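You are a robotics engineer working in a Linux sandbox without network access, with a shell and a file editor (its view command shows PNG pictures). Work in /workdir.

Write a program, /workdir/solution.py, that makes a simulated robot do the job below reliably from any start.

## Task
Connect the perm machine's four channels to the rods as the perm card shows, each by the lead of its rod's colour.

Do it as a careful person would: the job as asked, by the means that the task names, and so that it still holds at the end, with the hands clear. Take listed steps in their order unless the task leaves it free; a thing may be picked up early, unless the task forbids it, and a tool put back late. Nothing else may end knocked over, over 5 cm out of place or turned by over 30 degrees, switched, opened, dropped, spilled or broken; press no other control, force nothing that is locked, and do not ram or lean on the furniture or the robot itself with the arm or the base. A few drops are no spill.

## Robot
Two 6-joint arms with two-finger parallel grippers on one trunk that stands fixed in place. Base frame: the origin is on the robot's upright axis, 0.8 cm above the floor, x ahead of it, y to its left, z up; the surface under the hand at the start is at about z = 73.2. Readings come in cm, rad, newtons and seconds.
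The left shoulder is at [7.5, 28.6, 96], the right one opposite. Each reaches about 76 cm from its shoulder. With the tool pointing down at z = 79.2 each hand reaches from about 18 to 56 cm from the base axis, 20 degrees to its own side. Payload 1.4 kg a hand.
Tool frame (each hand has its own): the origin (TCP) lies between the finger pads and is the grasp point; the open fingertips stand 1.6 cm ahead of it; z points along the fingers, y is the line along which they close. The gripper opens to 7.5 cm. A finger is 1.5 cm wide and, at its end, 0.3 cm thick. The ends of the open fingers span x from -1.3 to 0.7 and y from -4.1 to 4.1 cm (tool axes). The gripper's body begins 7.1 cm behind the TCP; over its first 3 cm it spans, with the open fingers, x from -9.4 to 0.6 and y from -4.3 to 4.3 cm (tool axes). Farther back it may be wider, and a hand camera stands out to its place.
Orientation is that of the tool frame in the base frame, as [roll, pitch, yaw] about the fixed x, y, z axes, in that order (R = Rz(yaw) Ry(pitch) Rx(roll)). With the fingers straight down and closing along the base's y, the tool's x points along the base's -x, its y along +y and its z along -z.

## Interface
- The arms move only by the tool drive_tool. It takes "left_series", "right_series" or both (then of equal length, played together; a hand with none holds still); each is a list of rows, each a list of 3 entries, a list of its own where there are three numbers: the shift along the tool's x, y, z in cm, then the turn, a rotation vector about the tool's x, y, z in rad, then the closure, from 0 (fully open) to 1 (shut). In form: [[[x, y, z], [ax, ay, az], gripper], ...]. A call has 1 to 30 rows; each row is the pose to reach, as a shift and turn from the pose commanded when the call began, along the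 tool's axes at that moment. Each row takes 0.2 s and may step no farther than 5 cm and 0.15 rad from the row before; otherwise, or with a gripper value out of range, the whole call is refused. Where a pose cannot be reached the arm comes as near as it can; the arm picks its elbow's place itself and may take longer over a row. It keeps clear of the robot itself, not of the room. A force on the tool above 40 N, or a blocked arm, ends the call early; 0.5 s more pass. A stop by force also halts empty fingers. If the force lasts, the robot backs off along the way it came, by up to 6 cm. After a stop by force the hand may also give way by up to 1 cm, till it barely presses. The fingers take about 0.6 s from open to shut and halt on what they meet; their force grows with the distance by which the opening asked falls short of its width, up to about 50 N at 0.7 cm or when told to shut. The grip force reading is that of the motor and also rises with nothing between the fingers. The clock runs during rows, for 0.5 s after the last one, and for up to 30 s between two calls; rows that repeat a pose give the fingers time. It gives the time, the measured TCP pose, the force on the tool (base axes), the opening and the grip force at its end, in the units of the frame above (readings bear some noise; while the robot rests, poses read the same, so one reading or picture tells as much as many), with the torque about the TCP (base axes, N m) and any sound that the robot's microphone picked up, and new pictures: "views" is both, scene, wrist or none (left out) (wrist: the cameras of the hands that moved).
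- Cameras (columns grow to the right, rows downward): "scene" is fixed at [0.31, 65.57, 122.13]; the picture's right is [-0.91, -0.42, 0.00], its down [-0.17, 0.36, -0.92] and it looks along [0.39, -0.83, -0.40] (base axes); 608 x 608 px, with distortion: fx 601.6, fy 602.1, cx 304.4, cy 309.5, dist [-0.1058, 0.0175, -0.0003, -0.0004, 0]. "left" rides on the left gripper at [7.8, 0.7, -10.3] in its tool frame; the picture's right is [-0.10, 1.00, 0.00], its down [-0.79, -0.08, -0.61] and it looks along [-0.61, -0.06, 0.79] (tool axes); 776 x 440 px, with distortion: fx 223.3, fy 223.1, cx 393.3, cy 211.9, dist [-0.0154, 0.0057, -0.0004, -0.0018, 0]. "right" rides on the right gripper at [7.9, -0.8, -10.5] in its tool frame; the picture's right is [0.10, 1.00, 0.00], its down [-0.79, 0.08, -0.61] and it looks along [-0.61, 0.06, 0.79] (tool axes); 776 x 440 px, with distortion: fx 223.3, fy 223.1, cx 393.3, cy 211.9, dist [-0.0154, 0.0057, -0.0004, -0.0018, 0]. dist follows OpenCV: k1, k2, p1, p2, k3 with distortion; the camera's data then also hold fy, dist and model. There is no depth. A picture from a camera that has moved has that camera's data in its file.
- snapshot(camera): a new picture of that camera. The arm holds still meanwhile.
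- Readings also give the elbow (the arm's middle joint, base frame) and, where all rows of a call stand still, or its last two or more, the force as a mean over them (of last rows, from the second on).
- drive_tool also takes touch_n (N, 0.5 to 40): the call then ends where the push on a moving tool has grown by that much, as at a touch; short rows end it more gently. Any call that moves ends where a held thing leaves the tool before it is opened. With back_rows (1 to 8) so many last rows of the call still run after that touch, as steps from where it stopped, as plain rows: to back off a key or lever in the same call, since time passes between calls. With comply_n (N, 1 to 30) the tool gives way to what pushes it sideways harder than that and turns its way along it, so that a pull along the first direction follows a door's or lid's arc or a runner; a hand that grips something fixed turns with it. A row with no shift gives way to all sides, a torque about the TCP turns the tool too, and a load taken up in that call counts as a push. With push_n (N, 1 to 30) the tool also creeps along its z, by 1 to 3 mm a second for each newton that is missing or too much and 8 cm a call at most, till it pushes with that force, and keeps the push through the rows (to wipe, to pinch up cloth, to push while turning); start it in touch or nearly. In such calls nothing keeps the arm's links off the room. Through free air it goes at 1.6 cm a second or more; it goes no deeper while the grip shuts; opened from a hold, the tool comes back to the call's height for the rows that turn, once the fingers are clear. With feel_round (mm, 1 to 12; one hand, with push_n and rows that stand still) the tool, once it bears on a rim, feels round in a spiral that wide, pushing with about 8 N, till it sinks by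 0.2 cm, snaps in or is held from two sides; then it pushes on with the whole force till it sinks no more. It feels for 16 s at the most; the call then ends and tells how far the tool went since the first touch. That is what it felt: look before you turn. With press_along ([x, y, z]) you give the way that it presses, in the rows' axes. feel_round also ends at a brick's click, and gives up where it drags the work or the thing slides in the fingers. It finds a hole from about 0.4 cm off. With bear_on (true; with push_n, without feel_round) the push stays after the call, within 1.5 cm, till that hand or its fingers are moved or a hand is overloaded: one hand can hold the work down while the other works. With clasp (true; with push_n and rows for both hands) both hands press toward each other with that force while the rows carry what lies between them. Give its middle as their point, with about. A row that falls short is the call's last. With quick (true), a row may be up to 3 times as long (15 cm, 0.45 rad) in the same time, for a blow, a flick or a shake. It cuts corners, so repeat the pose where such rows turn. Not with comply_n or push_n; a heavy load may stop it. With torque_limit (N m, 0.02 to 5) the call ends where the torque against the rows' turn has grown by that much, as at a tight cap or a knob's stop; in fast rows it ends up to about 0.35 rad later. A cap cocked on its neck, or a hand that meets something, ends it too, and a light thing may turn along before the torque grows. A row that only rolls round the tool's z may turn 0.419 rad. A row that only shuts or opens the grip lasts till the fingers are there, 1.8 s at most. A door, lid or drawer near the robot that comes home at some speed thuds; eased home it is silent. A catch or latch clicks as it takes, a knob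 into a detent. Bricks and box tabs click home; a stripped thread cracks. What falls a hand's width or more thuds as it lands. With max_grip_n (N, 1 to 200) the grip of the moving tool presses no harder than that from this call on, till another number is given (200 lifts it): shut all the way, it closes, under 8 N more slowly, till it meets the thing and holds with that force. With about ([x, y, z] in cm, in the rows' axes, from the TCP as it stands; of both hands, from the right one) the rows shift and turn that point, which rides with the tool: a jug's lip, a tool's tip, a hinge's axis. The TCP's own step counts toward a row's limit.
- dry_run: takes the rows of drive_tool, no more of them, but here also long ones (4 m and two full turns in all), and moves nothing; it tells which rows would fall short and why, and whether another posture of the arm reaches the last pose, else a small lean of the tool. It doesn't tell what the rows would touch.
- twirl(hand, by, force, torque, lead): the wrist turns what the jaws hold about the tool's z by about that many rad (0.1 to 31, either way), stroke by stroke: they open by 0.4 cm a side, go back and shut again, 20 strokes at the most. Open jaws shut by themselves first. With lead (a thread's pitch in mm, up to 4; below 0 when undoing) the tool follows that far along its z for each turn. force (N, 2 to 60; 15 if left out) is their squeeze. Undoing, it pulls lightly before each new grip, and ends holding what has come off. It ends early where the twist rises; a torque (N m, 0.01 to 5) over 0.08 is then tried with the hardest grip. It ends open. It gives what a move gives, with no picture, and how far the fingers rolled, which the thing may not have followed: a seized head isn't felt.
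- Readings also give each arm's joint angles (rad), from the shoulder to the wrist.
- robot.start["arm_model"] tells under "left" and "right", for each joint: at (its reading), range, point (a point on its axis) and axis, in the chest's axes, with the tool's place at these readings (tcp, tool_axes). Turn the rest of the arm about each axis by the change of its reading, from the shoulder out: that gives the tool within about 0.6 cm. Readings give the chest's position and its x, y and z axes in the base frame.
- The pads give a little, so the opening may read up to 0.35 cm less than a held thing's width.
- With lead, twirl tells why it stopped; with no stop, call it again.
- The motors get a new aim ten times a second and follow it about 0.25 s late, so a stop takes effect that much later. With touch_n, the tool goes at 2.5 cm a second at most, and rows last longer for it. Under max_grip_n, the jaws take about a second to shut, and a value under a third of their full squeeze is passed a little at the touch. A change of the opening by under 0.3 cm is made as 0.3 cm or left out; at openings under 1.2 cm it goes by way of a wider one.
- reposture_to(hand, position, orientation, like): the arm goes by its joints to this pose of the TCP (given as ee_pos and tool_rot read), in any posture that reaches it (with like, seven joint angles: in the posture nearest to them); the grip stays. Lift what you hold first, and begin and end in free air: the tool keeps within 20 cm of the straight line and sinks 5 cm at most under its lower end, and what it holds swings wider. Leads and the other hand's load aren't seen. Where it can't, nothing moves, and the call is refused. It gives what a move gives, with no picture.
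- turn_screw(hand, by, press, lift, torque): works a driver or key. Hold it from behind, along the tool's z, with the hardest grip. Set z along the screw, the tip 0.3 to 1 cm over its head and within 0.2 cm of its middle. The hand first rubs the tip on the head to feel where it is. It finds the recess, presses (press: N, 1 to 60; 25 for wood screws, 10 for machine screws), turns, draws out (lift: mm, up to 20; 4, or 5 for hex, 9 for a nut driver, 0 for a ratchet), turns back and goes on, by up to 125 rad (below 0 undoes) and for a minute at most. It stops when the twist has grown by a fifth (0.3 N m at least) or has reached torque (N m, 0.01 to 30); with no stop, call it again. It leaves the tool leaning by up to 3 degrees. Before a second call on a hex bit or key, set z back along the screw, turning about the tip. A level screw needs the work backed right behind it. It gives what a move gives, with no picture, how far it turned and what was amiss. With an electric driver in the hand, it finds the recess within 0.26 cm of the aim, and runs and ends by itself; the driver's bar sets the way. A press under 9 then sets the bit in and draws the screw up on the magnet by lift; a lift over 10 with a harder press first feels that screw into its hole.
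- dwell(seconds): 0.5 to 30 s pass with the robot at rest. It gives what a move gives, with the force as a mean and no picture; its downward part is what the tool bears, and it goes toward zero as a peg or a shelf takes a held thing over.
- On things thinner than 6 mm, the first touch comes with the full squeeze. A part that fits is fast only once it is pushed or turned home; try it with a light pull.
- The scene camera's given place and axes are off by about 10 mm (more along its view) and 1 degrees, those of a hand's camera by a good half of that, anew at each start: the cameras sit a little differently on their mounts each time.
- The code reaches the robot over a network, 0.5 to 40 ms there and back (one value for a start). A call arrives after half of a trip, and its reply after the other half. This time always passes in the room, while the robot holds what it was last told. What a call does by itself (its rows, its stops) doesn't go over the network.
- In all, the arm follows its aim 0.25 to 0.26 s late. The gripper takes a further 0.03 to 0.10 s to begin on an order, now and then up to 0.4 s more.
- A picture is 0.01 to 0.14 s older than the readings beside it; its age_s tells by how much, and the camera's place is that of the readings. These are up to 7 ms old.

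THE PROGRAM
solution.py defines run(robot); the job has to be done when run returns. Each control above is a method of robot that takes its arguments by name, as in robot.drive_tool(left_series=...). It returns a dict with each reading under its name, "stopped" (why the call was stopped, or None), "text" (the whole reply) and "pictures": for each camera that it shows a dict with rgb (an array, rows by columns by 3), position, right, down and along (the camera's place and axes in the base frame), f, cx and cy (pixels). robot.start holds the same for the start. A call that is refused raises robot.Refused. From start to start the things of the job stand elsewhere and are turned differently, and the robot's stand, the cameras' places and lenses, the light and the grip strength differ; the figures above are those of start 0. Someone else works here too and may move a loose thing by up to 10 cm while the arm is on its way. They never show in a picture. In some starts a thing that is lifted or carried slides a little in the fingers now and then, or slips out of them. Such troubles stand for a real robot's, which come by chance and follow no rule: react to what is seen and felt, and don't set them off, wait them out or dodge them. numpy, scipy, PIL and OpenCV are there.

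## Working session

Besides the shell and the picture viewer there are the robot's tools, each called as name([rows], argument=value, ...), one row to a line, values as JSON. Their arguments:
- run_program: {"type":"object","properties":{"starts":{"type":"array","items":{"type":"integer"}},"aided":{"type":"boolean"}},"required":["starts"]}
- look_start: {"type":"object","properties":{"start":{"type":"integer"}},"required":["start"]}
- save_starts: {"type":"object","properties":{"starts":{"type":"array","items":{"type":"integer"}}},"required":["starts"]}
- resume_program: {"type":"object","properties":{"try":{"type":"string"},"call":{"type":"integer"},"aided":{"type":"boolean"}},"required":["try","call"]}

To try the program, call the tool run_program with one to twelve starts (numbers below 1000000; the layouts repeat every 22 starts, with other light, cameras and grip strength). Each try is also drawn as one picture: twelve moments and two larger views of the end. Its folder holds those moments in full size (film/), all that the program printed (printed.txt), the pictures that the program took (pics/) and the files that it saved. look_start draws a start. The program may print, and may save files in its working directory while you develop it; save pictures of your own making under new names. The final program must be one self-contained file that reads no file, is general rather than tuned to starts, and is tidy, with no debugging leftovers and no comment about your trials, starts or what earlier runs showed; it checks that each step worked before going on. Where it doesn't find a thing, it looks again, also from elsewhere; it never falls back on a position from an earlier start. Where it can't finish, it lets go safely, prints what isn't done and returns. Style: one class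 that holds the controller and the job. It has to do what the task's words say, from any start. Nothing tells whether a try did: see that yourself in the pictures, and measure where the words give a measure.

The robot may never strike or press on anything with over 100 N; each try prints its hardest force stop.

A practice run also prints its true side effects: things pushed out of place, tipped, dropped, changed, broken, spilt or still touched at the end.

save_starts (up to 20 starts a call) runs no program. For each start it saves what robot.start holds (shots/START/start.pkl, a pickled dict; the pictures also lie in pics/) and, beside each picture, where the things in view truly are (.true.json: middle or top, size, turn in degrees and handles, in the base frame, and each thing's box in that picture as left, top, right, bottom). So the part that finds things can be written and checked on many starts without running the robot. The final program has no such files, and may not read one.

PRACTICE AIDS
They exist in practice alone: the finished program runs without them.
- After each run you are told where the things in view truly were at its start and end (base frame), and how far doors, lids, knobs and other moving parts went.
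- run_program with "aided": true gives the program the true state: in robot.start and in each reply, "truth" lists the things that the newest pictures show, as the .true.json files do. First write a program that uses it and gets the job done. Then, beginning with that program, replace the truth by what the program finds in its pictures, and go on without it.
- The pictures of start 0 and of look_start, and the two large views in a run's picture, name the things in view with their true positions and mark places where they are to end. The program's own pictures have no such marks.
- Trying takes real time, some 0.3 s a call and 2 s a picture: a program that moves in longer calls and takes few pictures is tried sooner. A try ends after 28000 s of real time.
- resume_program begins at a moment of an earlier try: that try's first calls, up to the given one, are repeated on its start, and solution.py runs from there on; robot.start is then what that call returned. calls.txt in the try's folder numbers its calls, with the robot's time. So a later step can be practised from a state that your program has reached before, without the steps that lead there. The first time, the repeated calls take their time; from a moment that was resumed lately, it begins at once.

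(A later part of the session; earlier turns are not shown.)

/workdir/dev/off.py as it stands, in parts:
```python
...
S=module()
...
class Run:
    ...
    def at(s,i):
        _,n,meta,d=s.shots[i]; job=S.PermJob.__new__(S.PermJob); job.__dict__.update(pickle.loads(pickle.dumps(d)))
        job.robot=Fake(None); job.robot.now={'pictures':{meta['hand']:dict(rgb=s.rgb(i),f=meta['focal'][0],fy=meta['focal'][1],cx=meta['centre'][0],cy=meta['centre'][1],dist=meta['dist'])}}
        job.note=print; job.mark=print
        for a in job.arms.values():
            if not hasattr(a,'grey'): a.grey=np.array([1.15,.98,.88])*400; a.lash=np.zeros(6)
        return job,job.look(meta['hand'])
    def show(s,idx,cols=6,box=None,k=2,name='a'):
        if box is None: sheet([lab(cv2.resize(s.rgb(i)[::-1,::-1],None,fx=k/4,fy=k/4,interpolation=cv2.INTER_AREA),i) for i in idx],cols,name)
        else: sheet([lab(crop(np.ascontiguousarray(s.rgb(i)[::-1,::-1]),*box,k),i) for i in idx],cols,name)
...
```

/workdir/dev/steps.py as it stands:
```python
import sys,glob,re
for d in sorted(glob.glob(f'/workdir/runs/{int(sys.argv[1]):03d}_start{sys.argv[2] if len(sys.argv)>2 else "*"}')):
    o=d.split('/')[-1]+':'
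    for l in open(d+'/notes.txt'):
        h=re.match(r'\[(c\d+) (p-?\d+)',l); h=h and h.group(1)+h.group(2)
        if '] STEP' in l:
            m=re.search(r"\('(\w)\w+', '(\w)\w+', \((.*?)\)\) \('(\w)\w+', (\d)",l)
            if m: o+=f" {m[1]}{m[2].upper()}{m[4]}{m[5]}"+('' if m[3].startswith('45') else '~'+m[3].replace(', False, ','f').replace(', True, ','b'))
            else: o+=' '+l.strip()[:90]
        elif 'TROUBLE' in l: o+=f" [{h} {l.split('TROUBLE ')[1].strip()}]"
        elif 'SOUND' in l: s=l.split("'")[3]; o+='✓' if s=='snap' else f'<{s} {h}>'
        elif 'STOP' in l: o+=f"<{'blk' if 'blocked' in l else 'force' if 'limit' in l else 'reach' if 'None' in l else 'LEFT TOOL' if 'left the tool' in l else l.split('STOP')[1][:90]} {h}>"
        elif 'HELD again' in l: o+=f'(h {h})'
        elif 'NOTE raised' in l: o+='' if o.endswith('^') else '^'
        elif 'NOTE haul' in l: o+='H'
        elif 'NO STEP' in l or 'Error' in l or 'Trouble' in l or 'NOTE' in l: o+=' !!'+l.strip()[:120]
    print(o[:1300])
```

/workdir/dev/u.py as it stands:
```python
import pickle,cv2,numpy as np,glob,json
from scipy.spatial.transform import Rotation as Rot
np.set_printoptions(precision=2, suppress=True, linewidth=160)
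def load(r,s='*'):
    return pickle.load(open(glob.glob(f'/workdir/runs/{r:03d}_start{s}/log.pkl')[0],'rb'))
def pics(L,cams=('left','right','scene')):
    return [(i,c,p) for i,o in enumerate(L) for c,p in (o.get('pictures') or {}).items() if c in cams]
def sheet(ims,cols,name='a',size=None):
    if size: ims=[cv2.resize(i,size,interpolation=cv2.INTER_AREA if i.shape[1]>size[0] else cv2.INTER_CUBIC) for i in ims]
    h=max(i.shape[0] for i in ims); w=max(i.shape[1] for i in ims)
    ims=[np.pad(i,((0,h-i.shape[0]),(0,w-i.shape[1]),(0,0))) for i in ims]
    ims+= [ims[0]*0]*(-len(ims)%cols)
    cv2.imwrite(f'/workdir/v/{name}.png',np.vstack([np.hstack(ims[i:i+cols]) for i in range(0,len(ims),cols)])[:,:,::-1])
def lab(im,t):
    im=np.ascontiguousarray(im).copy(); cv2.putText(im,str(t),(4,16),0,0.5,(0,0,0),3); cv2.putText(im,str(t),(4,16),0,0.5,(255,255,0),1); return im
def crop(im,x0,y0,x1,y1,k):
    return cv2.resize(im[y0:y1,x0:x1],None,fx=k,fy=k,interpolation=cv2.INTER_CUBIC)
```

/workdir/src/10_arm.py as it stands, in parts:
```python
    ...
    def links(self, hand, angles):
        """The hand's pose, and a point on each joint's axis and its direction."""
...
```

run_program(starts=[262,122,67,69,70,71,74,85,79,87,99,66])

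```text
start 262: the program ran to its end; ended at 695 s after 366 calls; force stops 0; side effects: none; picture: runs/026_start262/film.png
truly, at the start (base frame, cm): red lead middle [31.1, -22.0, 73.6]; red plug middle [27.7, 1.0, 74.0], turned -172.0 degrees; red plug middle [34.2, -45.1, 74.0], turned -172.0 degrees; blue lead middle [38.2, -1.0, 73.7]; blue plug middle [40.5, 22.2, 74.0], turned 171.0 degrees; blue plug middle [34.0, -23.7, 74.0], turned 163.0 degrees; yellow lead middle [37.8, -15.4, 73.7]; yellow plug middle [36.0, 7.7, 74.0], turned 179.0 degrees; yellow plug middle [37.2, -38.4, 74.0], turned 168.0 degrees; green lead middle [44.5, -16.6, 73.6]; green plug middle [40.7, 6.4, 74.0], turned -172.0 degrees; green plug middle [48.1, -39.6, 74.0], turned -171.0 degrees; perm machine middle [51.9, 1.5, 79.2], turned -93.0 degrees; perm rod holder middle [53.8, -22.7, 76.7], turned -86.0 degrees
truly, at the end (base frame, cm): red lead middle [34.6, -14.3, 75.2]; red plug middle [46.3, -6.7, 77.5], turned 93.0 degrees; red plug middle [47.1, -20.6, 77.5], turned -87.0 degrees; blue lead middle [39.6, -10.5, 76.2]; blue plug middle [45.5, 7.7, 77.6], turned 93.0 degrees; blue plug middle [47.3, -25.4, 77.5], turned -87.0 degrees; yellow lead middle [37.5, -15.1, 75.3]; yellow plug middle [46.0, -1.9, 77.5], turned 93.0 degrees; yellow plug middle [47.6, -30.2, 77.5], turned -87.0 degrees; green lead middle [38.3, -10.6, 75.5]; green plug middle [45.7, 2.9, 77.5], turned 75.0 degrees; green plug middle [46.8, -15.8, 77.6], turned -87.0 degrees
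Done: the four channels are connected to the rods as the card shows.
seated 8 steps 11 ssssssss [1.27 1.28 1.25 1.25 1.24 1.32 1.25 1.34]

start 122: the program ran to its end; ended at 808 s after 425 calls; force stops 0; side effects: none; picture: runs/026_start122/film.png
truly, at the start (base frame, cm): red lead middle [29.0, -10.6, 73.9]; red plug middle [30.8, 12.6, 74.3], turned 175.0 degrees; red plug middle [27.0, -33.8, 74.3], turned 175.0 degrees; blue lead middle [32.4, -2.2, 73.9]; blue plug middle [34.5, 21.0, 74.3], turned 175.0 degrees; blue plug middle [30.2, -25.4, 74.3], turned 175.0 degrees; yellow lead middle [37.4, -9.8, 73.9]; yellow plug middle [37.6, 13.5, 74.3], turned 179.0 degrees; yellow plug middle [37.0, -33.1, 74.3], turned 179.0 degrees; green lead middle [40.5, -12.0, 73.9]; green plug middle [40.6, 11.3, 74.3], turned 180.0 degrees; green plug middle [40.2, -35.3, 74.3], turned 180.0 degrees; perm rod holder middle [52.2, -26.9, 77.0], turned -93.0 degrees; perm machine middle [53.1, -1.5, 79.5], turned -95.0 degrees; perm card middle [72.7, -23.5, 86.9], turned -94.0 degrees
truly, at the end (base frame, cm): red lead middle [33.5, -15.7, 75.8]; red plug middle [45.2, -8.0, 77.8], turned 84.0 degrees; red plug middle [45.7, -24.4, 77.9], turned -93.0 degrees; blue lead middle [38.6, -11.0, 76.8]; blue plug middle [46.6, 6.3, 77.8], turned 85.0 degrees; blue plug middle [45.6, -29.2, 77.8], turned -93.0 degrees; yellow lead middle [36.3, -17.9, 76.0]; yellow plug middle [45.7, -3.2, 77.8], turned 85.0 degrees; yellow plug middle [45.4, -34.0, 77.8], turned -93.0 degrees; green lead middle [34.8, -9.3, 75.4]; green plug middle [46.1, 1.5, 77.8], turned 85.0 degrees; green plug middle [45.9, -19.7, 77.8], turned -92.0 degrees;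 perm rod holder middle [52.9, -27.1, 77.0], turned -92.0 degrees
The blue lead: the plug didn't get to its place.
The blue lead: the plug isn't where it was.
The blue lead: the plug didn't get to its place.
Done: the four channels are connected to the rods as the card shows.
seated 8 steps 14 ssssssss [1.29 1.31 1.32 1.28 1.3  1.25 1.21 1.28]

start 67: the program ran to its end; ended at 740 s after 403 calls; force stops 0; side effects: none; picture: runs/026_start67/film.png
truly, at the start (base frame, cm): red lead middle [28.6, -1.0, 73.4]; red plug middle [24.9, 22.0, 73.8], turned -171.0 degrees; red plug middle [32.2, -24.1, 73.8], turned -171.0 degrees; blue lead middle [34.0, -4.5, 73.4]; blue plug middle [30.3, 18.5, 73.8], turned -171.0 degrees; blue plug middle [37.4, -27.5, 73.8], turned -171.0 degrees; yellow lead middle [44.7, -15.7, 73.5]; yellow plug middle [36.9, 6.0, 73.8], turned -155.0 degrees; yellow plug middle [53.1, -37.1, 73.8], turned -160.0 degrees; green lead middle [39.3, 1.2, 73.4]; green plug middle [33.6, 23.6, 73.8], turned -160.0 degrees; green plug middle [45.0, -21.3, 74.0], turned -161.0 degrees; perm machine middle [52.9, 7.7, 79.0], turned -83.0 degrees; perm rod holder middle [56.0, -17.1, 76.5], turned -83.0 degrees
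truly, at the end (base frame, cm): red lead middle [35.6, -9.2, 75.2]; red plug middle [46.7, -0.3, 77.3], turned 97.0 degrees; red plug middle [48.5, -15.6, 77.3], turned -84.0 degrees; blue lead middle [39.2, -4.6, 75.3]; blue plug middle [44.9, 13.9, 77.3], turned 98.0 degrees; blue plug middle [49.2, -20.3, 77.3], turned -84.0 degrees; yellow lead middle [39.3, -12.1, 75.2]; yellow plug middle [46.1, 4.5, 77.3], turned 97.0 degrees; yellow plug middle [49.8, -25.1, 77.3], turned -83.0 degrees; green lead middle [35.3, -1.7, 74.9]; green plug middle [45.5, 9.2, 77.3], turned 97.0 degrees; green plug middle [48.0, -10.8, 77.3], turned -83.0 degrees
Done: the four channels are connected to the rods as the card shows.
seated 8 steps 12 ssssssss [1.31 1.32 1.37 1.26 1.32 1.23 1.29 1.21]

start 69: the program ran to its end; ended at 744 s after 383 calls; force stops 0; side effects: none; picture: runs/026_start69/film.png
truly, at the start (base frame, cm): red lead middle [35.3, -5.0, 74.6]; red plug middle [33.9, 17.6, 74.9], turned -160.0 degrees; red plug middle [33.2, -28.1, 74.9], turned -178.0 degrees; blue lead middle [33.0, 10.1, 74.4]; blue plug middle [30.5, 33.0, 74.9], turned -174.0 degrees; blue plug middle [35.5, -12.7, 74.9], turned 176.0 degrees; yellow lead middle [37.5, 1.1, 74.4]; yellow plug middle [35.4, 24.3, 74.9], turned -175.0 degrees; yellow plug middle [39.3, -22.1, 74.9], turned -175.0 degrees; green lead middle [44.4, 2.0, 74.4]; green plug middle [42.2, 25.2, 74.9], turned -175.0 degrees; green plug middle [46.3, -21.3, 74.9], turned -175.0 degrees; perm machine middle [55.5, 8.2, 80.0], turned -90.0 degrees; perm rod holder middle [56.4, -15.2, 77.5], turned -91.0 degrees
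truly, at the end (base frame, cm): red lead middle [37.0, -6.7, 76.2]; red plug middle [48.3, 1.2, 78.4], turned 89.0 degrees; red plug middle [49.8, -13.1, 78.4], turned -89.0 degrees; blue lead middle [40.7, -1.2, 76.6]; blue plug middle [48.6, 15.6, 78.4], turned 89.0 degrees; blue plug middle [49.9, -17.9, 78.4], turned -90.0 degrees; yellow lead middle [39.5, -7.9, 76.0]; yellow plug middle [48.4, 6.0, 78.4], turned 89.0 degrees; yellow plug middle [50.0, -22.7, 78.4], turned -89.0 degrees; green lead middle [38.7, -2.1, 76.2]; green plug middle [48.5, 10.8, 78.4], turned 89.0 degrees; green plug middle [49.7, -8.3, 78.4], turned -89.0 degrees
Done: the four channels are connected to the rods as the card shows.
seated 8 steps 12 ssssssss [1.33 1.27 1.18 1.28 1.31 1.29 1.3  1.35]

start 70: the program ran to its end; ended at 755 s after 398 calls; force stops 0; side effects: none; picture: runs/026_start70/film.png
truly, at the start (base frame, cm): red lead middle [34.8, -2.5, 74.2]; red plug middle [32.2, 20.5, 74.6], turned -170.0 degrees; red plug middle [36.2, -25.8, 74.6], turned -175.0 degrees; blue lead middle [33.8, 14.3, 74.1]; blue plug middle [36.2, 37.5, 74.6], turned 173.0 degrees; blue plug middle [31.0, -8.8, 74.6], turned 174.0 degrees; yellow lead middle [40.0, 6.3, 74.1]; yellow plug middle [37.8, 29.5, 74.6], turned -175.0 degrees; yellow plug middle [42.0, -16.9, 74.6], turned -175.0 degrees; green lead middle [45.8, 9.8, 74.1]; green plug middle [44.5, 33.0, 74.6], turned -177.0 degrees; green plug middle [46.9, -13.5, 74.6], turned -177.0 degrees; perm machine middle [54.8, 20.2, 79.7], turned -82.0 degrees; perm rod holder middle [55.7, -5.8, 77.2], turned -93.0 degrees
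truly, at the end (base frame, cm): red lead middle [37.6, 3.6, 75.7]; red plug middle [49.1, 11.7, 78.0], turned 100.0 degrees; red plug middle [50.0, -4.0, 78.0], turned -88.0 degrees; blue lead middle [40.3, 7.7, 76.8]; blue plug middle [46.7, 25.9, 78.1], turned 100.0 degrees; blue plug middle [50.2, -8.8, 78.0], turned -89.0 degrees; yellow lead middle [40.1, 1.9, 75.7]; yellow plug middle [48.4, 16.5, 78.1], turned 100.0 degrees; yellow plug middle [50.3, -13.6, 78.1], turned -89.0 degrees; green lead middle [38.1, 7.3, 75.8]; green plug middle [47.5, 21.2, 78.0], turned 101.0 degrees; green plug middle [49.9, 0.8, 78.0], turned -88.0 degrees; perm machine middle [55.0, 20.1, 79.7], turned -80.0 degrees
Done: the four channels are connected to the rods as the card shows.
seated 8 steps 13 ssssssss [1.28 1.31 1.27 1.23 1.27 1.3  1.25 1.31]

start 71: the program ran to its end; ended at 678 s after 352 calls; force stops 0; side effects: none; picture: runs/026_start71/film.png
truly, at the start (base frame, cm): red lead middle [36.1, -5.5, 73.5]; red plug middle [32.1, 17.5, 73.9], turned -170.0 degrees; red plug middle [39.8, -28.5, 73.9], turned -170.0 degrees; blue lead middle [38.1, 10.3, 73.5]; blue plug middle [39.5, 33.6, 73.9], turned 178.0 degrees; blue plug middle [35.9, -12.9, 73.9], turned 176.0 degrees; yellow lead middle [43.3, -5.0, 73.5]; yellow plug middle [41.1, 18.2, 73.9], turned -175.0 degrees; yellow plug middle [45.3, -28.2, 73.9], turned -175.0 degrees; green lead middle [44.7, 10.0, 73.5]; green plug middle [43.6, 33.2, 73.9], turned -177.0 degrees; green plug middle [45.7, -13.3, 73.9], turned -177.0 degrees; perm machine middle [55.5, 15.7, 79.1], turned -85.0 degrees; perm rod holder middle [54.3, -9.8, 76.6], turned -87.0 degrees
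truly, at the end (base frame, cm): red lead middle [37.3, -0.3, 75.2]; red plug middle [48.9, 7.9, 77.4], turned 95.0 degrees; red plug middle [49.8, -7.3, 77.4], turned -89.0 degrees; blue lead middle [40.5, 4.6, 75.8]; blue plug middle [47.7, 22.3, 77.4], turned 96.0 degrees; blue plug middle [49.8, -12.1, 77.4], turned -90.0 degrees; yellow lead middle [39.4, -2.9, 75.1]; yellow plug middle [48.5, 12.7, 77.4], turned 95.0 degrees; yellow plug middle [49.9, -16.9, 77.4], turned -89.0 degrees; green lead middle [37.5, 7.9, 75.1]; green plug middle [48.0, 17.5, 77.5], turned 95.0 degrees; green plug middle [49.7, -2.5, 77.4], turned -89.0 degrees
Done: the four channels are connected to the rods as the card shows.
seated 8 steps 11 ssssssss [1.29 1.29 1.3  1.27 1.29 1.24 1.28 1.24]

start 74: the program ran to its end; ended at 667 s after 356 calls; force stops 0; side effects: none; picture: runs/026_start74/film.png
truly, at the start (base frame, cm): red lead middle [35.3, 12.7, 75.2]; red plug middle [32.3, 35.8, 75.6], turned -173.0 degrees; red plug middle [38.1, -10.4, 75.6], turned -173.0 degrees; blue lead middle [45.2, 19.3, 75.4]; blue plug middle [45.7, 42.4, 75.6], turned 180.0 degrees; blue plug middle [44.6, -3.8, 75.7], turned 175.0 degrees; yellow lead middle [45.1, 8.6, 75.4]; yellow plug middle [44.0, 31.5, 75.7], turned -171.0 degrees; yellow plug middle [46.5, -14.4, 75.6], turned -179.0 degrees; green lead middle [45.3, 15.5, 75.3]; green plug middle [41.3, 38.4, 75.6], turned -174.0 degrees; green plug middle [49.5, -7.3, 75.6], turned -169.0 degrees; perm rod holder middle [60.1, -2.8, 78.3], turned -83.0 degrees; perm machine middle [58.5, 22.8, 80.8], turned -77.0 degrees
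truly, at the end (base frame, cm): red lead middle [42.5, 5.6, 76.9]; red plug middle [53.2, 15.7, 79.1], turned 96.0 degrees; red plug middle [55.4, -1.1, 79.1], turned -83.0 degrees; blue lead middle [47.0, 11.3, 77.2]; blue plug middle [51.6, 30.0, 79.2], turned 97.0 degrees; blue plug middle [56.0, -5.8, 79.1], turned -84.0 degrees; yellow lead middle [47.6, 5.8, 76.9]; yellow plug middle [52.6, 20.5, 79.1], turned 96.0 degrees; yellow plug middle [56.5, -10.6, 79.1], turned -84.0 degrees; green lead middle [43.3, 11.0, 77.0]; green plug middle [52.2, 25.2, 79.1], turned 97.0 degrees; green plug middle [54.8, 3.7, 79.1], turned -83.0 degrees; perm machine middle [59.6, 23.6, 80.8], turned -84.0 degrees
Done: the four channels are connected to the rods as the card shows.
seated 8 steps 10 ssssssss [1.23 1.28 1.24 1.31 1.26 1.19 1.28 1.25]

start 85: the program ran to its end; ended at 696 s after 367 calls; force stops 0; side effects: none; picture: runs/026_start85/film.png
truly, at the start (base frame, cm): red lead middle [33.0, -4.4, 74.1]; red plug middle [32.4, 18.9, 74.5], turned -179.0 degrees; red plug middle [33.3, -27.7, 74.5], turned -179.0 degrees; blue lead middle [40.8, 8.8, 74.1]; blue plug middle [48.8, 29.6, 74.5], turned 167.0 degrees; blue plug middle [38.9, -12.3, 74.5], turned -155.0 degrees; yellow lead middle [42.3, -2.9, 74.2]; yellow plug middle [41.6, 20.3, 74.5], turned 179.0 degrees; yellow plug middle [43.9, -26.0, 74.5], turned -178.0 degrees; green lead middle [45.2, 10.4, 74.2]; green plug middle [42.6, 33.5, 74.5], turned 178.0 degrees; green plug middle [47.0, -12.6, 74.5], turned 176.0 degrees; perm rod holder middle [56.0, -12.9, 77.1], turned -87.0 degrees; perm machine middle [55.2, 12.2, 79.6], turned -80.0 degrees
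truly, at the end (base frame, cm): red lead middle [38.0, -4.7, 75.9]; red plug middle [49.3, 3.9, 78.0], turned 100.0 degrees; red plug middle [51.0, -10.9, 78.0], turned -87.0 degrees; blue lead middle [40.8, -0.2, 75.9]; blue plug middle [46.8, 18.1, 78.0], turned 100.0 degrees; blue plug middle [51.2, -15.6, 78.0], turned -88.0 degrees; yellow lead middle [40.6, -5.9, 75.8]; yellow plug middle [48.5, 8.6, 78.0], turned 99.0 degrees; yellow plug middle [51.3, -20.5, 78.0], turned -87.0 degrees; green lead middle [37.6, 3.4, 75.6]; green plug middle [47.7, 13.4, 78.0], turned 99.0 degrees; green plug middle [50.6, -6.1, 78.0], turned -87.0 degrees
Done: the four channels are connected to the rods as the card shows.
seated 8 steps 11 ssssssss [1.18 1.32 1.27 1.3  1.28 1.16 1.31 1.32]

start 79: the program ran to its end; ended at 837 s after 443 calls; force stops 0; side effects: none; picture: runs/026_start79/film.png
truly, at the start (base frame, cm): red lead middle [37.3, -12.5, 74.0]; red plug middle [40.5, 10.5, 74.4], turned 172.0 degrees; red plug middle [33.8, -35.6, 74.4], turned 172.0 degrees; blue lead middle [43.4, -12.0, 74.0]; blue plug middle [46.8, 11.0, 74.4], turned 171.0 degrees; blue plug middle [39.8, -35.0, 74.4], turned 171.0 degrees; yellow lead middle [52.9, -29.3, 74.0]; yellow plug middle [49.1, -6.4, 74.4], turned -170.0 degrees; yellow plug middle [56.6, -52.3, 74.4], turned -170.0 degrees; green lead middle [49.2, -17.3, 74.0]; green plug middle [52.4, 5.8, 74.4], turned 172.0 degrees; green plug middle [45.9, -40.3, 74.4], turned 172.0 degrees; perm rod holder middle [59.2, -30.9, 77.1], turned -101.0 degrees
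truly, at the end (base frame, cm): red lead middle [42.1, -20.1, 75.7]; red plug middle [54.9, -13.5, 77.9], turned 88.0 degrees; red plug middle [53.4, -28.6, 77.9], turned -96.0 degrees; blue lead middle [46.3, -16.2, 75.5]; blue plug middle [55.4, 0.9, 77.9], turned 89.0 degrees; blue plug middle [52.9, -33.3, 77.9], turned -96.0 degrees; yellow lead middle [45.1, -21.3, 75.6]; yellow plug middle [55.0, -8.7, 77.9], turned 88.0 degrees; yellow plug middle [52.4, -38.1, 77.9], turned -96.0 degrees; green lead middle [43.0, -13.3, 75.6]; green plug middle [55.2, -3.9, 77.9], turned 88.0 degrees; green plug middle [53.9, -23.8, 77.9], turned -96.0 degrees
Done: the four channels are connected to the rods as the card shows.
seated 8 steps 14 ssssssss [1.28 1.3  1.36 1.31 1.31 1.23 1.27 1.24]

start 87: the program ran to its end; ended at 1171 s after 578 calls; force stops 0; side effects: none; picture: runs/026_start87/film.png
truly, at the start (base frame, cm): red lead middle [39.1, 1.6, 74.2]; red plug middle [41.5, 24.8, 74.6], turned 174.0 degrees; red plug middle [36.0, -21.4, 74.6], turned 171.0 degrees; blue lead middle [39.2, -11.6, 74.2]; blue plug middle [39.0, 11.0, 74.6], turned -164.0 degrees; blue plug middle [36.7, -34.6, 74.6], turned 177.0 degrees; yellow lead middle [42.8, -8.8, 74.2]; yellow plug middle [43.7, 14.4, 74.6], turned 177.0 degrees; yellow plug middle [41.6, -32.1, 74.6], turned 177.0 degrees; green lead middle [55.1, -3.3, 74.2]; green plug middle [62.5, 18.7, 74.7], turned 161.0 degrees; green plug middle [47.4, -25.3, 74.6], turned 162.0 degrees; perm rod holder middle [58.9, -21.9, 77.3], turned -96.0 degrees; perm machine middle [58.7, 2.1, 79.9], turned -98.0 degrees
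truly, at the end (base frame, cm): red lead middle [36.9, -10.0, 76.0]; red plug middle [44.9, -2.5, 78.4], turned 63.0 degrees; red plug middle [51.2, -19.4, 78.1], turned -92.0 degrees; blue lead middle [43.8, -6.0, 76.5]; blue plug middle [51.4, 10.3, 78.4], turned 65.0 degrees; blue plug middle [51.0, -24.1, 78.1], turned -93.0 degrees; yellow lead middle [41.3, -13.5, 75.8]; yellow plug middle [47.0, 1.7, 78.4], turned 63.0 degrees; yellow plug middle [50.9, -29.0, 78.1], turned -92.0 degrees; green lead middle [47.9, -4.6, 75.4]; green plug middle [59.8, 12.7, 74.8], turned 154.0 degrees; green plug middle [51.3, -14.6, 78.1], turned -92.0 degrees
The green lead: the plug isn't where it was.
Not done: the green lead isn't plugged into the machine.
seated 7 steps 15 sssssss [1.32 1.31 1.31 1.3  1.28 1.27 1.23]

start 99: the program ran to its end; ended at 676 s after 354 calls; force stops 0; side effects: none; picture: runs/026_start99/film.png
truly, at the start (base frame, cm): red lead middle [33.4, 7.8, 73.6]; red plug middle [33.6, 31.0, 74.0], turned 179.0 degrees; red plug middle [33.0, -15.5, 74.0], turned 179.0 degrees; blue lead middle [40.7, 3.7, 73.6]; blue plug middle [43.2, 26.8, 74.0], turned 174.0 degrees; blue plug middle [38.0, -19.5, 74.0], turned 174.0 degrees; yellow lead middle [49.2, -8.9, 73.6]; yellow plug middle [44.4, 13.9, 74.0], turned -169.0 degrees; yellow plug middle [53.7, -31.7, 74.0], turned -169.0 degrees; green lead middle [47.7, 11.4, 73.6]; green plug middle [44.5, 34.5, 74.0], turned -172.0 degrees; green plug middle [50.7, -11.7, 74.0], turned -172.0 degrees; perm machine middle [58.4, 10.7, 79.2], turned -90.0 degrees; perm rod holder middle [59.6, -12.2, 76.7], turned -89.0 degrees
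truly, at the end (base frame, cm): red lead middle [39.7, -3.5, 75.3]; red plug middle [51.2, 3.5, 77.5], turned 89.0 degrees; red plug middle [52.5, -9.8, 77.5], turned -89.0 degrees; blue lead middle [43.0, 1.5, 75.8]; blue plug middle [51.3, 17.9, 77.5], turned 90.0 degrees; blue plug middle [52.6, -14.6, 77.5], turned -90.0 degrees; yellow lead middle [41.7, -5.9, 75.2]; yellow plug middle [51.2, 8.3, 77.5], turned 90.0 degrees; yellow plug middle [52.6, -19.4, 77.6], turned -89.0 degrees; green lead middle [40.5, 5.7, 75.2]; green plug middle [51.3, 13.1, 77.5], turned 89.0 degrees; green plug middle [52.4, -5.0, 77.5], turned -89.0 degrees
Done: the four channels are connected to the rods as the card shows.
seated 8 steps 11 ssssssss [1.3  1.25 1.33 1.27 1.27 1.3  1.27 1.28]

start 66: the program ran to its end; ended at 688 s after 369 calls; force stops 0; side effects: none; picture: runs/026_start66/film.png
truly, at the start (base frame, cm): red lead middle [31.9, -18.0, 73.8]; red plug middle [28.3, 5.0, 74.2], turned -171.0 degrees; red plug middle [35.2, -41.0, 74.2], turned -171.0 degrees; blue lead middle [33.8, -3.5, 73.8]; blue plug middle [30.8, 19.6, 74.2], turned -173.0 degrees; blue plug middle [36.6, -26.6, 74.2], turned -173.0 degrees; yellow lead middle [45.5, -21.0, 73.8]; yellow plug middle [38.6, 1.2, 74.2], turned -163.0 degrees; yellow plug middle [52.3, -43.3, 74.2], turned -163.0 degrees; green lead middle [40.8, -8.8, 73.8]; green plug middle [37.8, 14.3, 74.2], turned -173.0 degrees; green plug middle [43.4, -32.0, 74.2], turned -173.0 degrees; perm machine middle [52.7, 3.3, 79.4], turned -81.0 degrees; perm rod holder middle [54.0, -22.1, 76.9], turned -85.0 degrees
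truly, at the end (base frame, cm): red lead middle [35.8, -12.8, 75.6]; red plug middle [47.3, -5.3, 77.7], turned 101.0 degrees; red plug middle [48.6, -20.1, 77.7], turned -86.0 degrees; blue lead middle [38.3, -9.1, 76.1]; blue plug middle [44.5, 8.9, 77.7], turned 101.0 degrees; blue plug middle [49.0, -24.8, 77.7], turned -86.0 degrees; yellow lead middle [38.0, -16.0, 75.1]; yellow plug middle [46.3, -0.6, 77.7], turned 101.0 degrees; yellow plug middle [49.3, -29.6, 77.7], turned -86.0 degrees; green lead middle [36.2, -9.3, 75.6]; green plug middle [45.4, 4.1, 77.7], turned 77.0 degrees; green plug middle [48.3, -15.3, 77.7], turned -85.0 degrees
Done: the four channels are connected to the rods as the card shows.
seated 8 steps 11 ssssssss [1.28 1.22 1.31 1.31 1.25 1.27 1.3  1.32]
```

```bash
cd /workdir/dev; python steps.py 26
```

```text
026_start122: gRh0~0f0, 0 gRm1✓ yRm2✓ bRm0✓ gRh0(h c156p56)✓ rRm3✓ bRh2~0f0, 0 bRh2 [c239p85 the plug didn't get to its place] bRh2 [c257p92 the plug isn't where it was] bRh2 [c279p101 the plug didn't get to its place] bRh2✓ yRh3✓ rRh1~0f0, 0 rRh1(h c401p144)✓
026_start262: gLm1~35b0, 0 gRh0~0f0, 0 bRh2~0f0, 0 yRh3✓ bRh2(h c119p41)(h c122p42)✓ rRh1✓ rRm3✓ yRm2✓ gRh0✓ gRm1✓ bLm0(h c337p120)✓
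026_start66: yRh3~0f0, 0 gRh0~0f0, 0 bRh2✓ yRh3✓ rRh1✓ gRh0✓ gRm1~20f0, 0 yRm2✓ gRm1✓ rRm3✓ bRm0✓
026_start67: gRh0~0b0, 0(h c41p17) yRm2✓ gRm1✓ bRm0(h c140p51)(h c144p53)✓ gRh0~0f0, 0 gRh0✓ yRh3~0f0, 0 rRm3✓ yRh3✓ bRh2✓ rRh1~0f0, 0 rRh1✓
026_start69: gRh0~35f0, 0 gRh0✓ bRh2~0b0, 0(h c93p34) bRh2✓ yRh3~0b0, 0 yRh3✓ rLh1✓ yRm2✓ gRm1✓ rRm3✓ bLm0~0b0, 0 bLm0✓
026_start70: gRh0~0f20, 0 gLm1~0b-20, 0 rLh1✓ gLh0✓ gLm1(h c147p48)✓ rLm3✓ bLh2(h c226p78)(h c228p79)✓ yLm2~0b0, 0 yLm2✓ yRh3~0f0, 0 yRh3✓ bLm0~0f0, 0 bLm0✓
026_start71: gRh0~0b20, 0(h c38p15) yRm2✓ rRm3✓ gLh0(h c125p42)✓ bLh2✓ rRh1✓ yRh3✓ bLm0~0b0, 0 bLm0✓ gLm1~0b0, 0 gLm1✓
026_start74: gRh0~0b0, 0(h c38p16) yLm2✓ gLh0✓ bLh2(h c128p45)(h c131p46)✓ rLm3✓ rLh1✓ yRh3~0f0, 0 yRh3✓ gLm1✓ bLm0✓
026_start79: yLm2~35b0, 0 gLm1~35b0, 0 gRh0~0b0, 0(h c101p33) yRh3~35f0, 0 gRm1✓ gRh0(h c168p55)✓ bRm0(h c203p68)✓ yRm2✓ yRh3~35f0, 0 rRm3✓ rRh1✓ bRh2(h c352p119)✓ yRh3~0f0, 0 yRh3✓
026_start85: gRh0~20b20, 0 yLm2~0f0, 0 gLh0✓ yRm2✓ bRh2✓ rRm3✓ rRh1✓ yRh3✓ gLm1✓ bLm0~0b-20, 0 bLm0✓
026_start87:^ gRh0~0f0, 0(h c57p23)H yRm2✓ bRm0✓ gRh0~0f0, 0 gRh0~0f0, 0H gRh0(h c188p65)(h c190p66)✓ rRh1~0f0, 0 rRh1✓ rRm3✓ bRh2~0f0, 0 bRh2✓ yRh3✓ [c436 p156 850s] STEP ('green', 'left', [40, True]) ('machine', 1) 3.04 [ 46.32 -10.6   74 !![c436 p156 850s] NOTE tow [c481 p174 948s] STEP ('green', 'right', [40, True]) ('machine', 1) 3.40 [ 46.73 -10.34  7 !![c481 p174 948s] NOTE tow gLm1~0f-20, 0 [c516p188 the plug isn't where it was]
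026_start99: gRh0~0b20, 0 yRm2✓ gLh0✓ bLm0✓ rLh1✓ gLm1✓ rRm3✓ bRh2~0f0, 0 bRh2✓ yRh3~0f0, 0 yRh3✓
```

```bash
cd /workdir/dev; grep -E "scan|STEP|raised|TROUBLE" ../runs/026_start87/notes.txt | cut -c1-210 | sed -n '1,14p;36,70p'; python - <<'E'
from off import *
R=Run(26,87)
R.show([14,15,16,17,18,19,20,21],4,k=2)
E
grep -nE -B6 "didn't get to its place" ../runs/026_start122/notes.txt | cut -c1-170
```

```text
[c45 p20 104s] NOTE raised green [61.64 16.46 74.11] [-140.3   -22.08    0.  ] 0.00 2
[c45 p20 104s] NOTE raised green [61.7  16.43 74.04] [40.99 20.93  0.  ] 0.00 2
[c45 p20 104s] scan 8 b(34.4,-35.7,-96) b(38.7,9.5,103) r(34.7,-22.4,-102) g(45.6,-26.8,-111) y(39.4,-33.4,-96) y(43.5,12.7,85) r(41.8,23.1,82) ['machine', 'holder']
[c45 p20 104s] STEP ('green', 'right', (0, False, 0, 0)) ('holder', 0) 1.11 [ 45.6  -26.79  73.81] (array([ 39.62, -41.22,  73.84]), -80)
[c67 p25 163s] scan 2 r(34.4,-22.2,-102) b(34.4,-35.5,-95) y(39.5,-33.3,-94) g(42.3,-33.2,-95) b(39.1,10.0,98) y(43.8,12.9,83) r(42.1,23.4,80) ['holder']
[c67 p25 163s] STEP ('yellow', 'right', (45, False, 0, 0)) ('machine', 2) 2.02 [43.83 12.9  73.93] None
[c106 p38 233s] scan 2 r(34.5,-22.2,-101) b(34.6,-35.5,-94) g(42.5,-33.0,-97) y(40.0,-36.2,-79) b(39.1,10.1,96) r(42.1,23.6,81) ['machine', 'holder']
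[c106 p38 233s] STEP ('blue', 'right', (45, False, 0, 0)) ('machine', 0) 1.22 [39.06 10.08 74.01] None
[c144 p52 304s] scan 2 r(34.5,-22.2,-100) b(35.4,-29.1,-99) g(43.3,-31.5,-98) y(40.0,-36.2,-74) r(42.1,23.6,81) ['machine', 'holder']
[c144 p52 304s] STEP ('green', 'right', (0, False, 0, 0)) ('holder', 0) 1.70 [ 43.31 -31.54  74.02] (array([ 40.16, -23.62,  74.08]), -60)
[c161 p57 339s] scan 2 r(34.4,-22.2,-99) b(35.3,-29.1,-99) g(38.7,-28.7,-98) y(39.8,-36.3,-68) r(42.1,23.6,81) ['machine', 'holder']
[c161 p57 339s] STEP ('green', 'right', (0, False, 0, 0)) ('holder', 0) 2.30 [ 38.71 -28.7   74.06] (array([ 42.08, -31.65,  74.05]), -60)
[c180 p62 379s] scan 2 r(34.4,-22.2,-100) b(35.3,-28.9,-99) y(38.2,-35.8,-77) g(42.8,-30.7,-71) r(42.0,23.5,81) ['machine', 'holder']
[c180 p62 379s] STEP ('green', 'right', (45, False, 0, 0)) ('holder', 0) 0.69 [ 42.8  -30.72  74.04] None
[c514 p187 1017s] scan 7 g(58.9,10.4,57) []
[c514 p187 1017s] STEP ('green', 'left', (0, False, -20, 0)) ('machine', 1) 2.21 [58.94 10.43 74.13] (array([48.67, 19.57, 74.15]), 60)
[c516 p188 1023s] TROUBLE the plug isn't where it was
[c544 p200 1091s] scan 8  ['machine', 'holder']
[c559 p207 1126s] scan 7  ['holder']
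[c576 p215 1163s] scan 8  ['machine', 'holder']
203-[c233 p83 438s] hover [ 0.07 -0.29  0.08] 3.57
204-[c233 p83 438s] finger place 0.00 0
205-[c235 p84 441s] plug 36 0.94 1.78 [ 36.3  -14.91   0.85  -0.65   0.06   0.01]
206-[c236 p84 443s] settle [0.09 0.2  0.05]
207-[c237 p84 445s] width 1.32 58.20
208-[c239 p85 447s] held 38 0.92 0.23 [-0.04  0.01 -1.57  0.    0.84 -0.  ] 1.32
209:[c239 p85 447s] TROUBLE the plug didn't get to its place
--
233-[c273 p99 526s] hover [-0.03 -0.31  0.05] 6.34
234-[c273 p99 526s] finger place 0.00 0
235-[c275 p100 529s] plug 36 0.92 2.75 [ 37.88 -28.64   0.94  -1.07   0.09   0.01]
236-[c276 p100 531s] settle [-0.03 -0.07 -0.04]
237-[c277 p100 533s] width 1.32 57.80
238-[c279 p101 535s] held 38 0.74 0.20 [ 0.06  0.01 -1.61  0.    0.88 -0.  ] 1.30
239:[c279 p101 535s] TROUBLE the plug didn't get to its place
```

View /workdir/v/a.png

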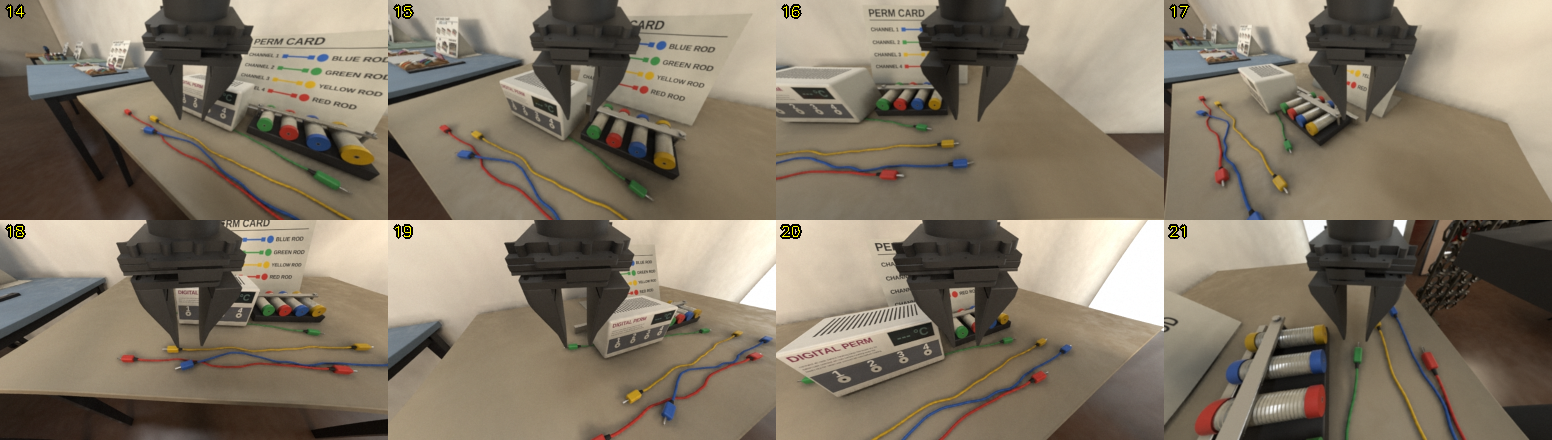

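```bash
cd /workdir/dev; python - <<'E'
from off import *
R=Run(24,100); job,_=R.at(100)
for _,n,rep,cmd in R.moves:
    q=np.array(rep['right_joint angles'])[S.JOINTS]
    if q[2]>2.62:
        pose,pts,_=job.links('right',q)
        print(n,q.round(2),'lag',abs(cmd['right'][0]-q).max().round(2),'tcp',pose[0].round(),'wrist',pts[3].round(),pts[5].round(),'meet' if 'meet' in rep['text'] else '',rep['stopped'] and 'STOP' or '')
E
```

```text
338 [ 0.2  -0.23  2.75  0.32  2.22  1.04] lag 0.14 tcp [ 27. -33.  83.] wrist [ 21. -27. 105.] [ 24. -28.  96.] meet 
339 [ 0.2  -0.24  2.75  0.32  2.22  1.05] lag 0.13 tcp [ 27. -33.  83.] wrist [ 21. -27. 105.] [ 24. -28.  96.]  
340 [ 0.22 -0.25  2.77  0.3   2.24  1.08] lag 0.11 tcp [ 27. -33.  83.] wrist [ 20. -27. 105.] [ 24. -28.  95.] meet 
342 [ 0.22 -0.25  2.77  0.3   2.24  1.08] lag 0.37 tcp [ 27. -33.  83.] wrist [ 20. -27. 105.] [ 24. -28.  96.] meet 
344 [ 0.22 -0.26  2.77  0.28  2.23  1.06] lag 0.55 tcp [ 27. -33.  83.] wrist [ 20. -27. 105.] [ 24. -28.  96.] meet 
345 [ 0.22 -0.25  2.77  0.28  2.23  1.06] lag 0.54 tcp [ 27. -33.  83.] wrist [ 20. -27. 105.] [ 24. -28.  95.]  
360 [ 0.25 -0.29  2.78  0.31  2.26  1.03] lag 0.15 tcp [ 27. -33.  83.] wrist [ 20. -27. 106.] [ 24. -28.  96.]  
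361 [ 0.24 -0.3   2.77  0.31  2.26  1.02] lag 0.16 tcp [ 27. -33.  84.] wrist [ 20. -27. 106.] [ 24. -28.  96.]  STOP
362 [ 0.24 -0.3   2.77  0.31  2.26  1.02] lag 0.16 tcp [ 27. -33.  84.] wrist [ 20. -27. 106.] [ 24. -28.  96.] meet 
364 [ 0.24 -0.29  2.77  0.3   2.25  1.  ] lag 0.37 tcp [ 27. -33.  84.] wrist [ 20. -27. 106.] [ 24. -28.  96.] meet STOP
365 [ 0.24 -0.29  2.77  0.3   2.25  1.  ] lag 0.0 tcp [ 27. -33.  84.] wrist [ 20. -27. 106.] [ 24. -28.  96.]  
366 [ 0.24 -0.43  2.65  0.56  2.26  1.02] lag 0.02 tcp [ 27. -33.  88.] wrist [ 20. -27. 110.] [ 24. -28. 100.]  
367 [ 0.24 -0.43  2.65  0.56  2.26  1.02] lag 0.02 tcp [ 27. -33.  88.] wrist [ 20. -27. 110.] [ 24. -28. 100.]  
394 [-0.12 -0.04  2.7  -0.12  2.15  0.74] lag 0.02 tcp [ 33. -40.  82.] wrist [ 23. -32. 103.] [ 29. -35.  95.]  
396 [-0.13  0.19  2.76 -0.4   2.14  0.71] lag 0.01 tcp [ 32. -40.  78.] wrist [ 23. -32.  99.] [ 29. -35.  90.]  
398 [-0.12  0.3   2.76 -0.49  2.15  0.72] lag 0.03 tcp [ 32. -40.  76.] wrist [ 24. -32.  97.] [ 29. -35.  89.]  
399 [-0.12  0.22  2.73 -0.42  2.14  0.73] lag 0.02 tcp [ 34. -40.  78.] wrist [ 24. -32.  99.] [ 30. -35.  90.]  
400 [-0.12  0.3   2.74 -0.57  2.16  0.72] lag 0.05 tcp [ 35. -40.  78.] wrist [ 24. -32.  97.] [ 30. -35.  89.]  
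401 [-0.12  0.3   2.74 -0.57  2.16  0.72] lag 0.06 tcp [ 35. -40.  77.] wrist [ 24. -32.  97.] [ 30. -35.  89.]  
402 [-0.12  0.07  2.7  -0.32  2.16  0.72] lag 0.02 tcp [ 35. -40.  82.] wrist [ 24. -32. 102.] [ 30. -35.  94.]  
416 [-0.1  -0.04  2.7  -0.08  2.17  0.77] lag 0.01 tcp [ 32. -39.  82.] wrist [ 24. -32. 103.] [ 29. -34.  95.]  
418 [-0.12  0.18  2.76 -0.38  2.14  0.73] lag 0.02 tcp [ 32. -40.  78.] wrist [ 23. -32.  99.] [ 29. -35.  90.]  
420 [-0.11  0.3   2.78 -0.49  2.15  0.73] lag 0.04 tcp [ 32. -40.  76.] wrist [ 23. -32.  97.] [ 28. -34.  88.]  
421 [-0.12  0.21  2.74 -0.4   2.15  0.74] lag 0.01 tcp [ 33. -40.  78.] wrist [ 24. -32.  99.] [ 29. -35.  90.]  
422 [-0.12  0.3   2.75 -0.56  2.16  0.72] lag 0.04 tcp [ 34. -40.  77.] wrist [ 24. -32.  97.] [ 30. -35.  89.]  
423 [-0.12  0.3   2.75 -0.57  2.16  0.72] lag 0.05 tcp [ 35. -40.  77.] wrist [ 24. -32.  97.] [ 30. -35.  89.]  
424 [-0.12  0.07  2.71 -0.32  2.16  0.72] lag 0.02 tcp [ 35. -40.  82.] wrist [ 24. -32. 102.] [ 30. -35.  94.]  
```

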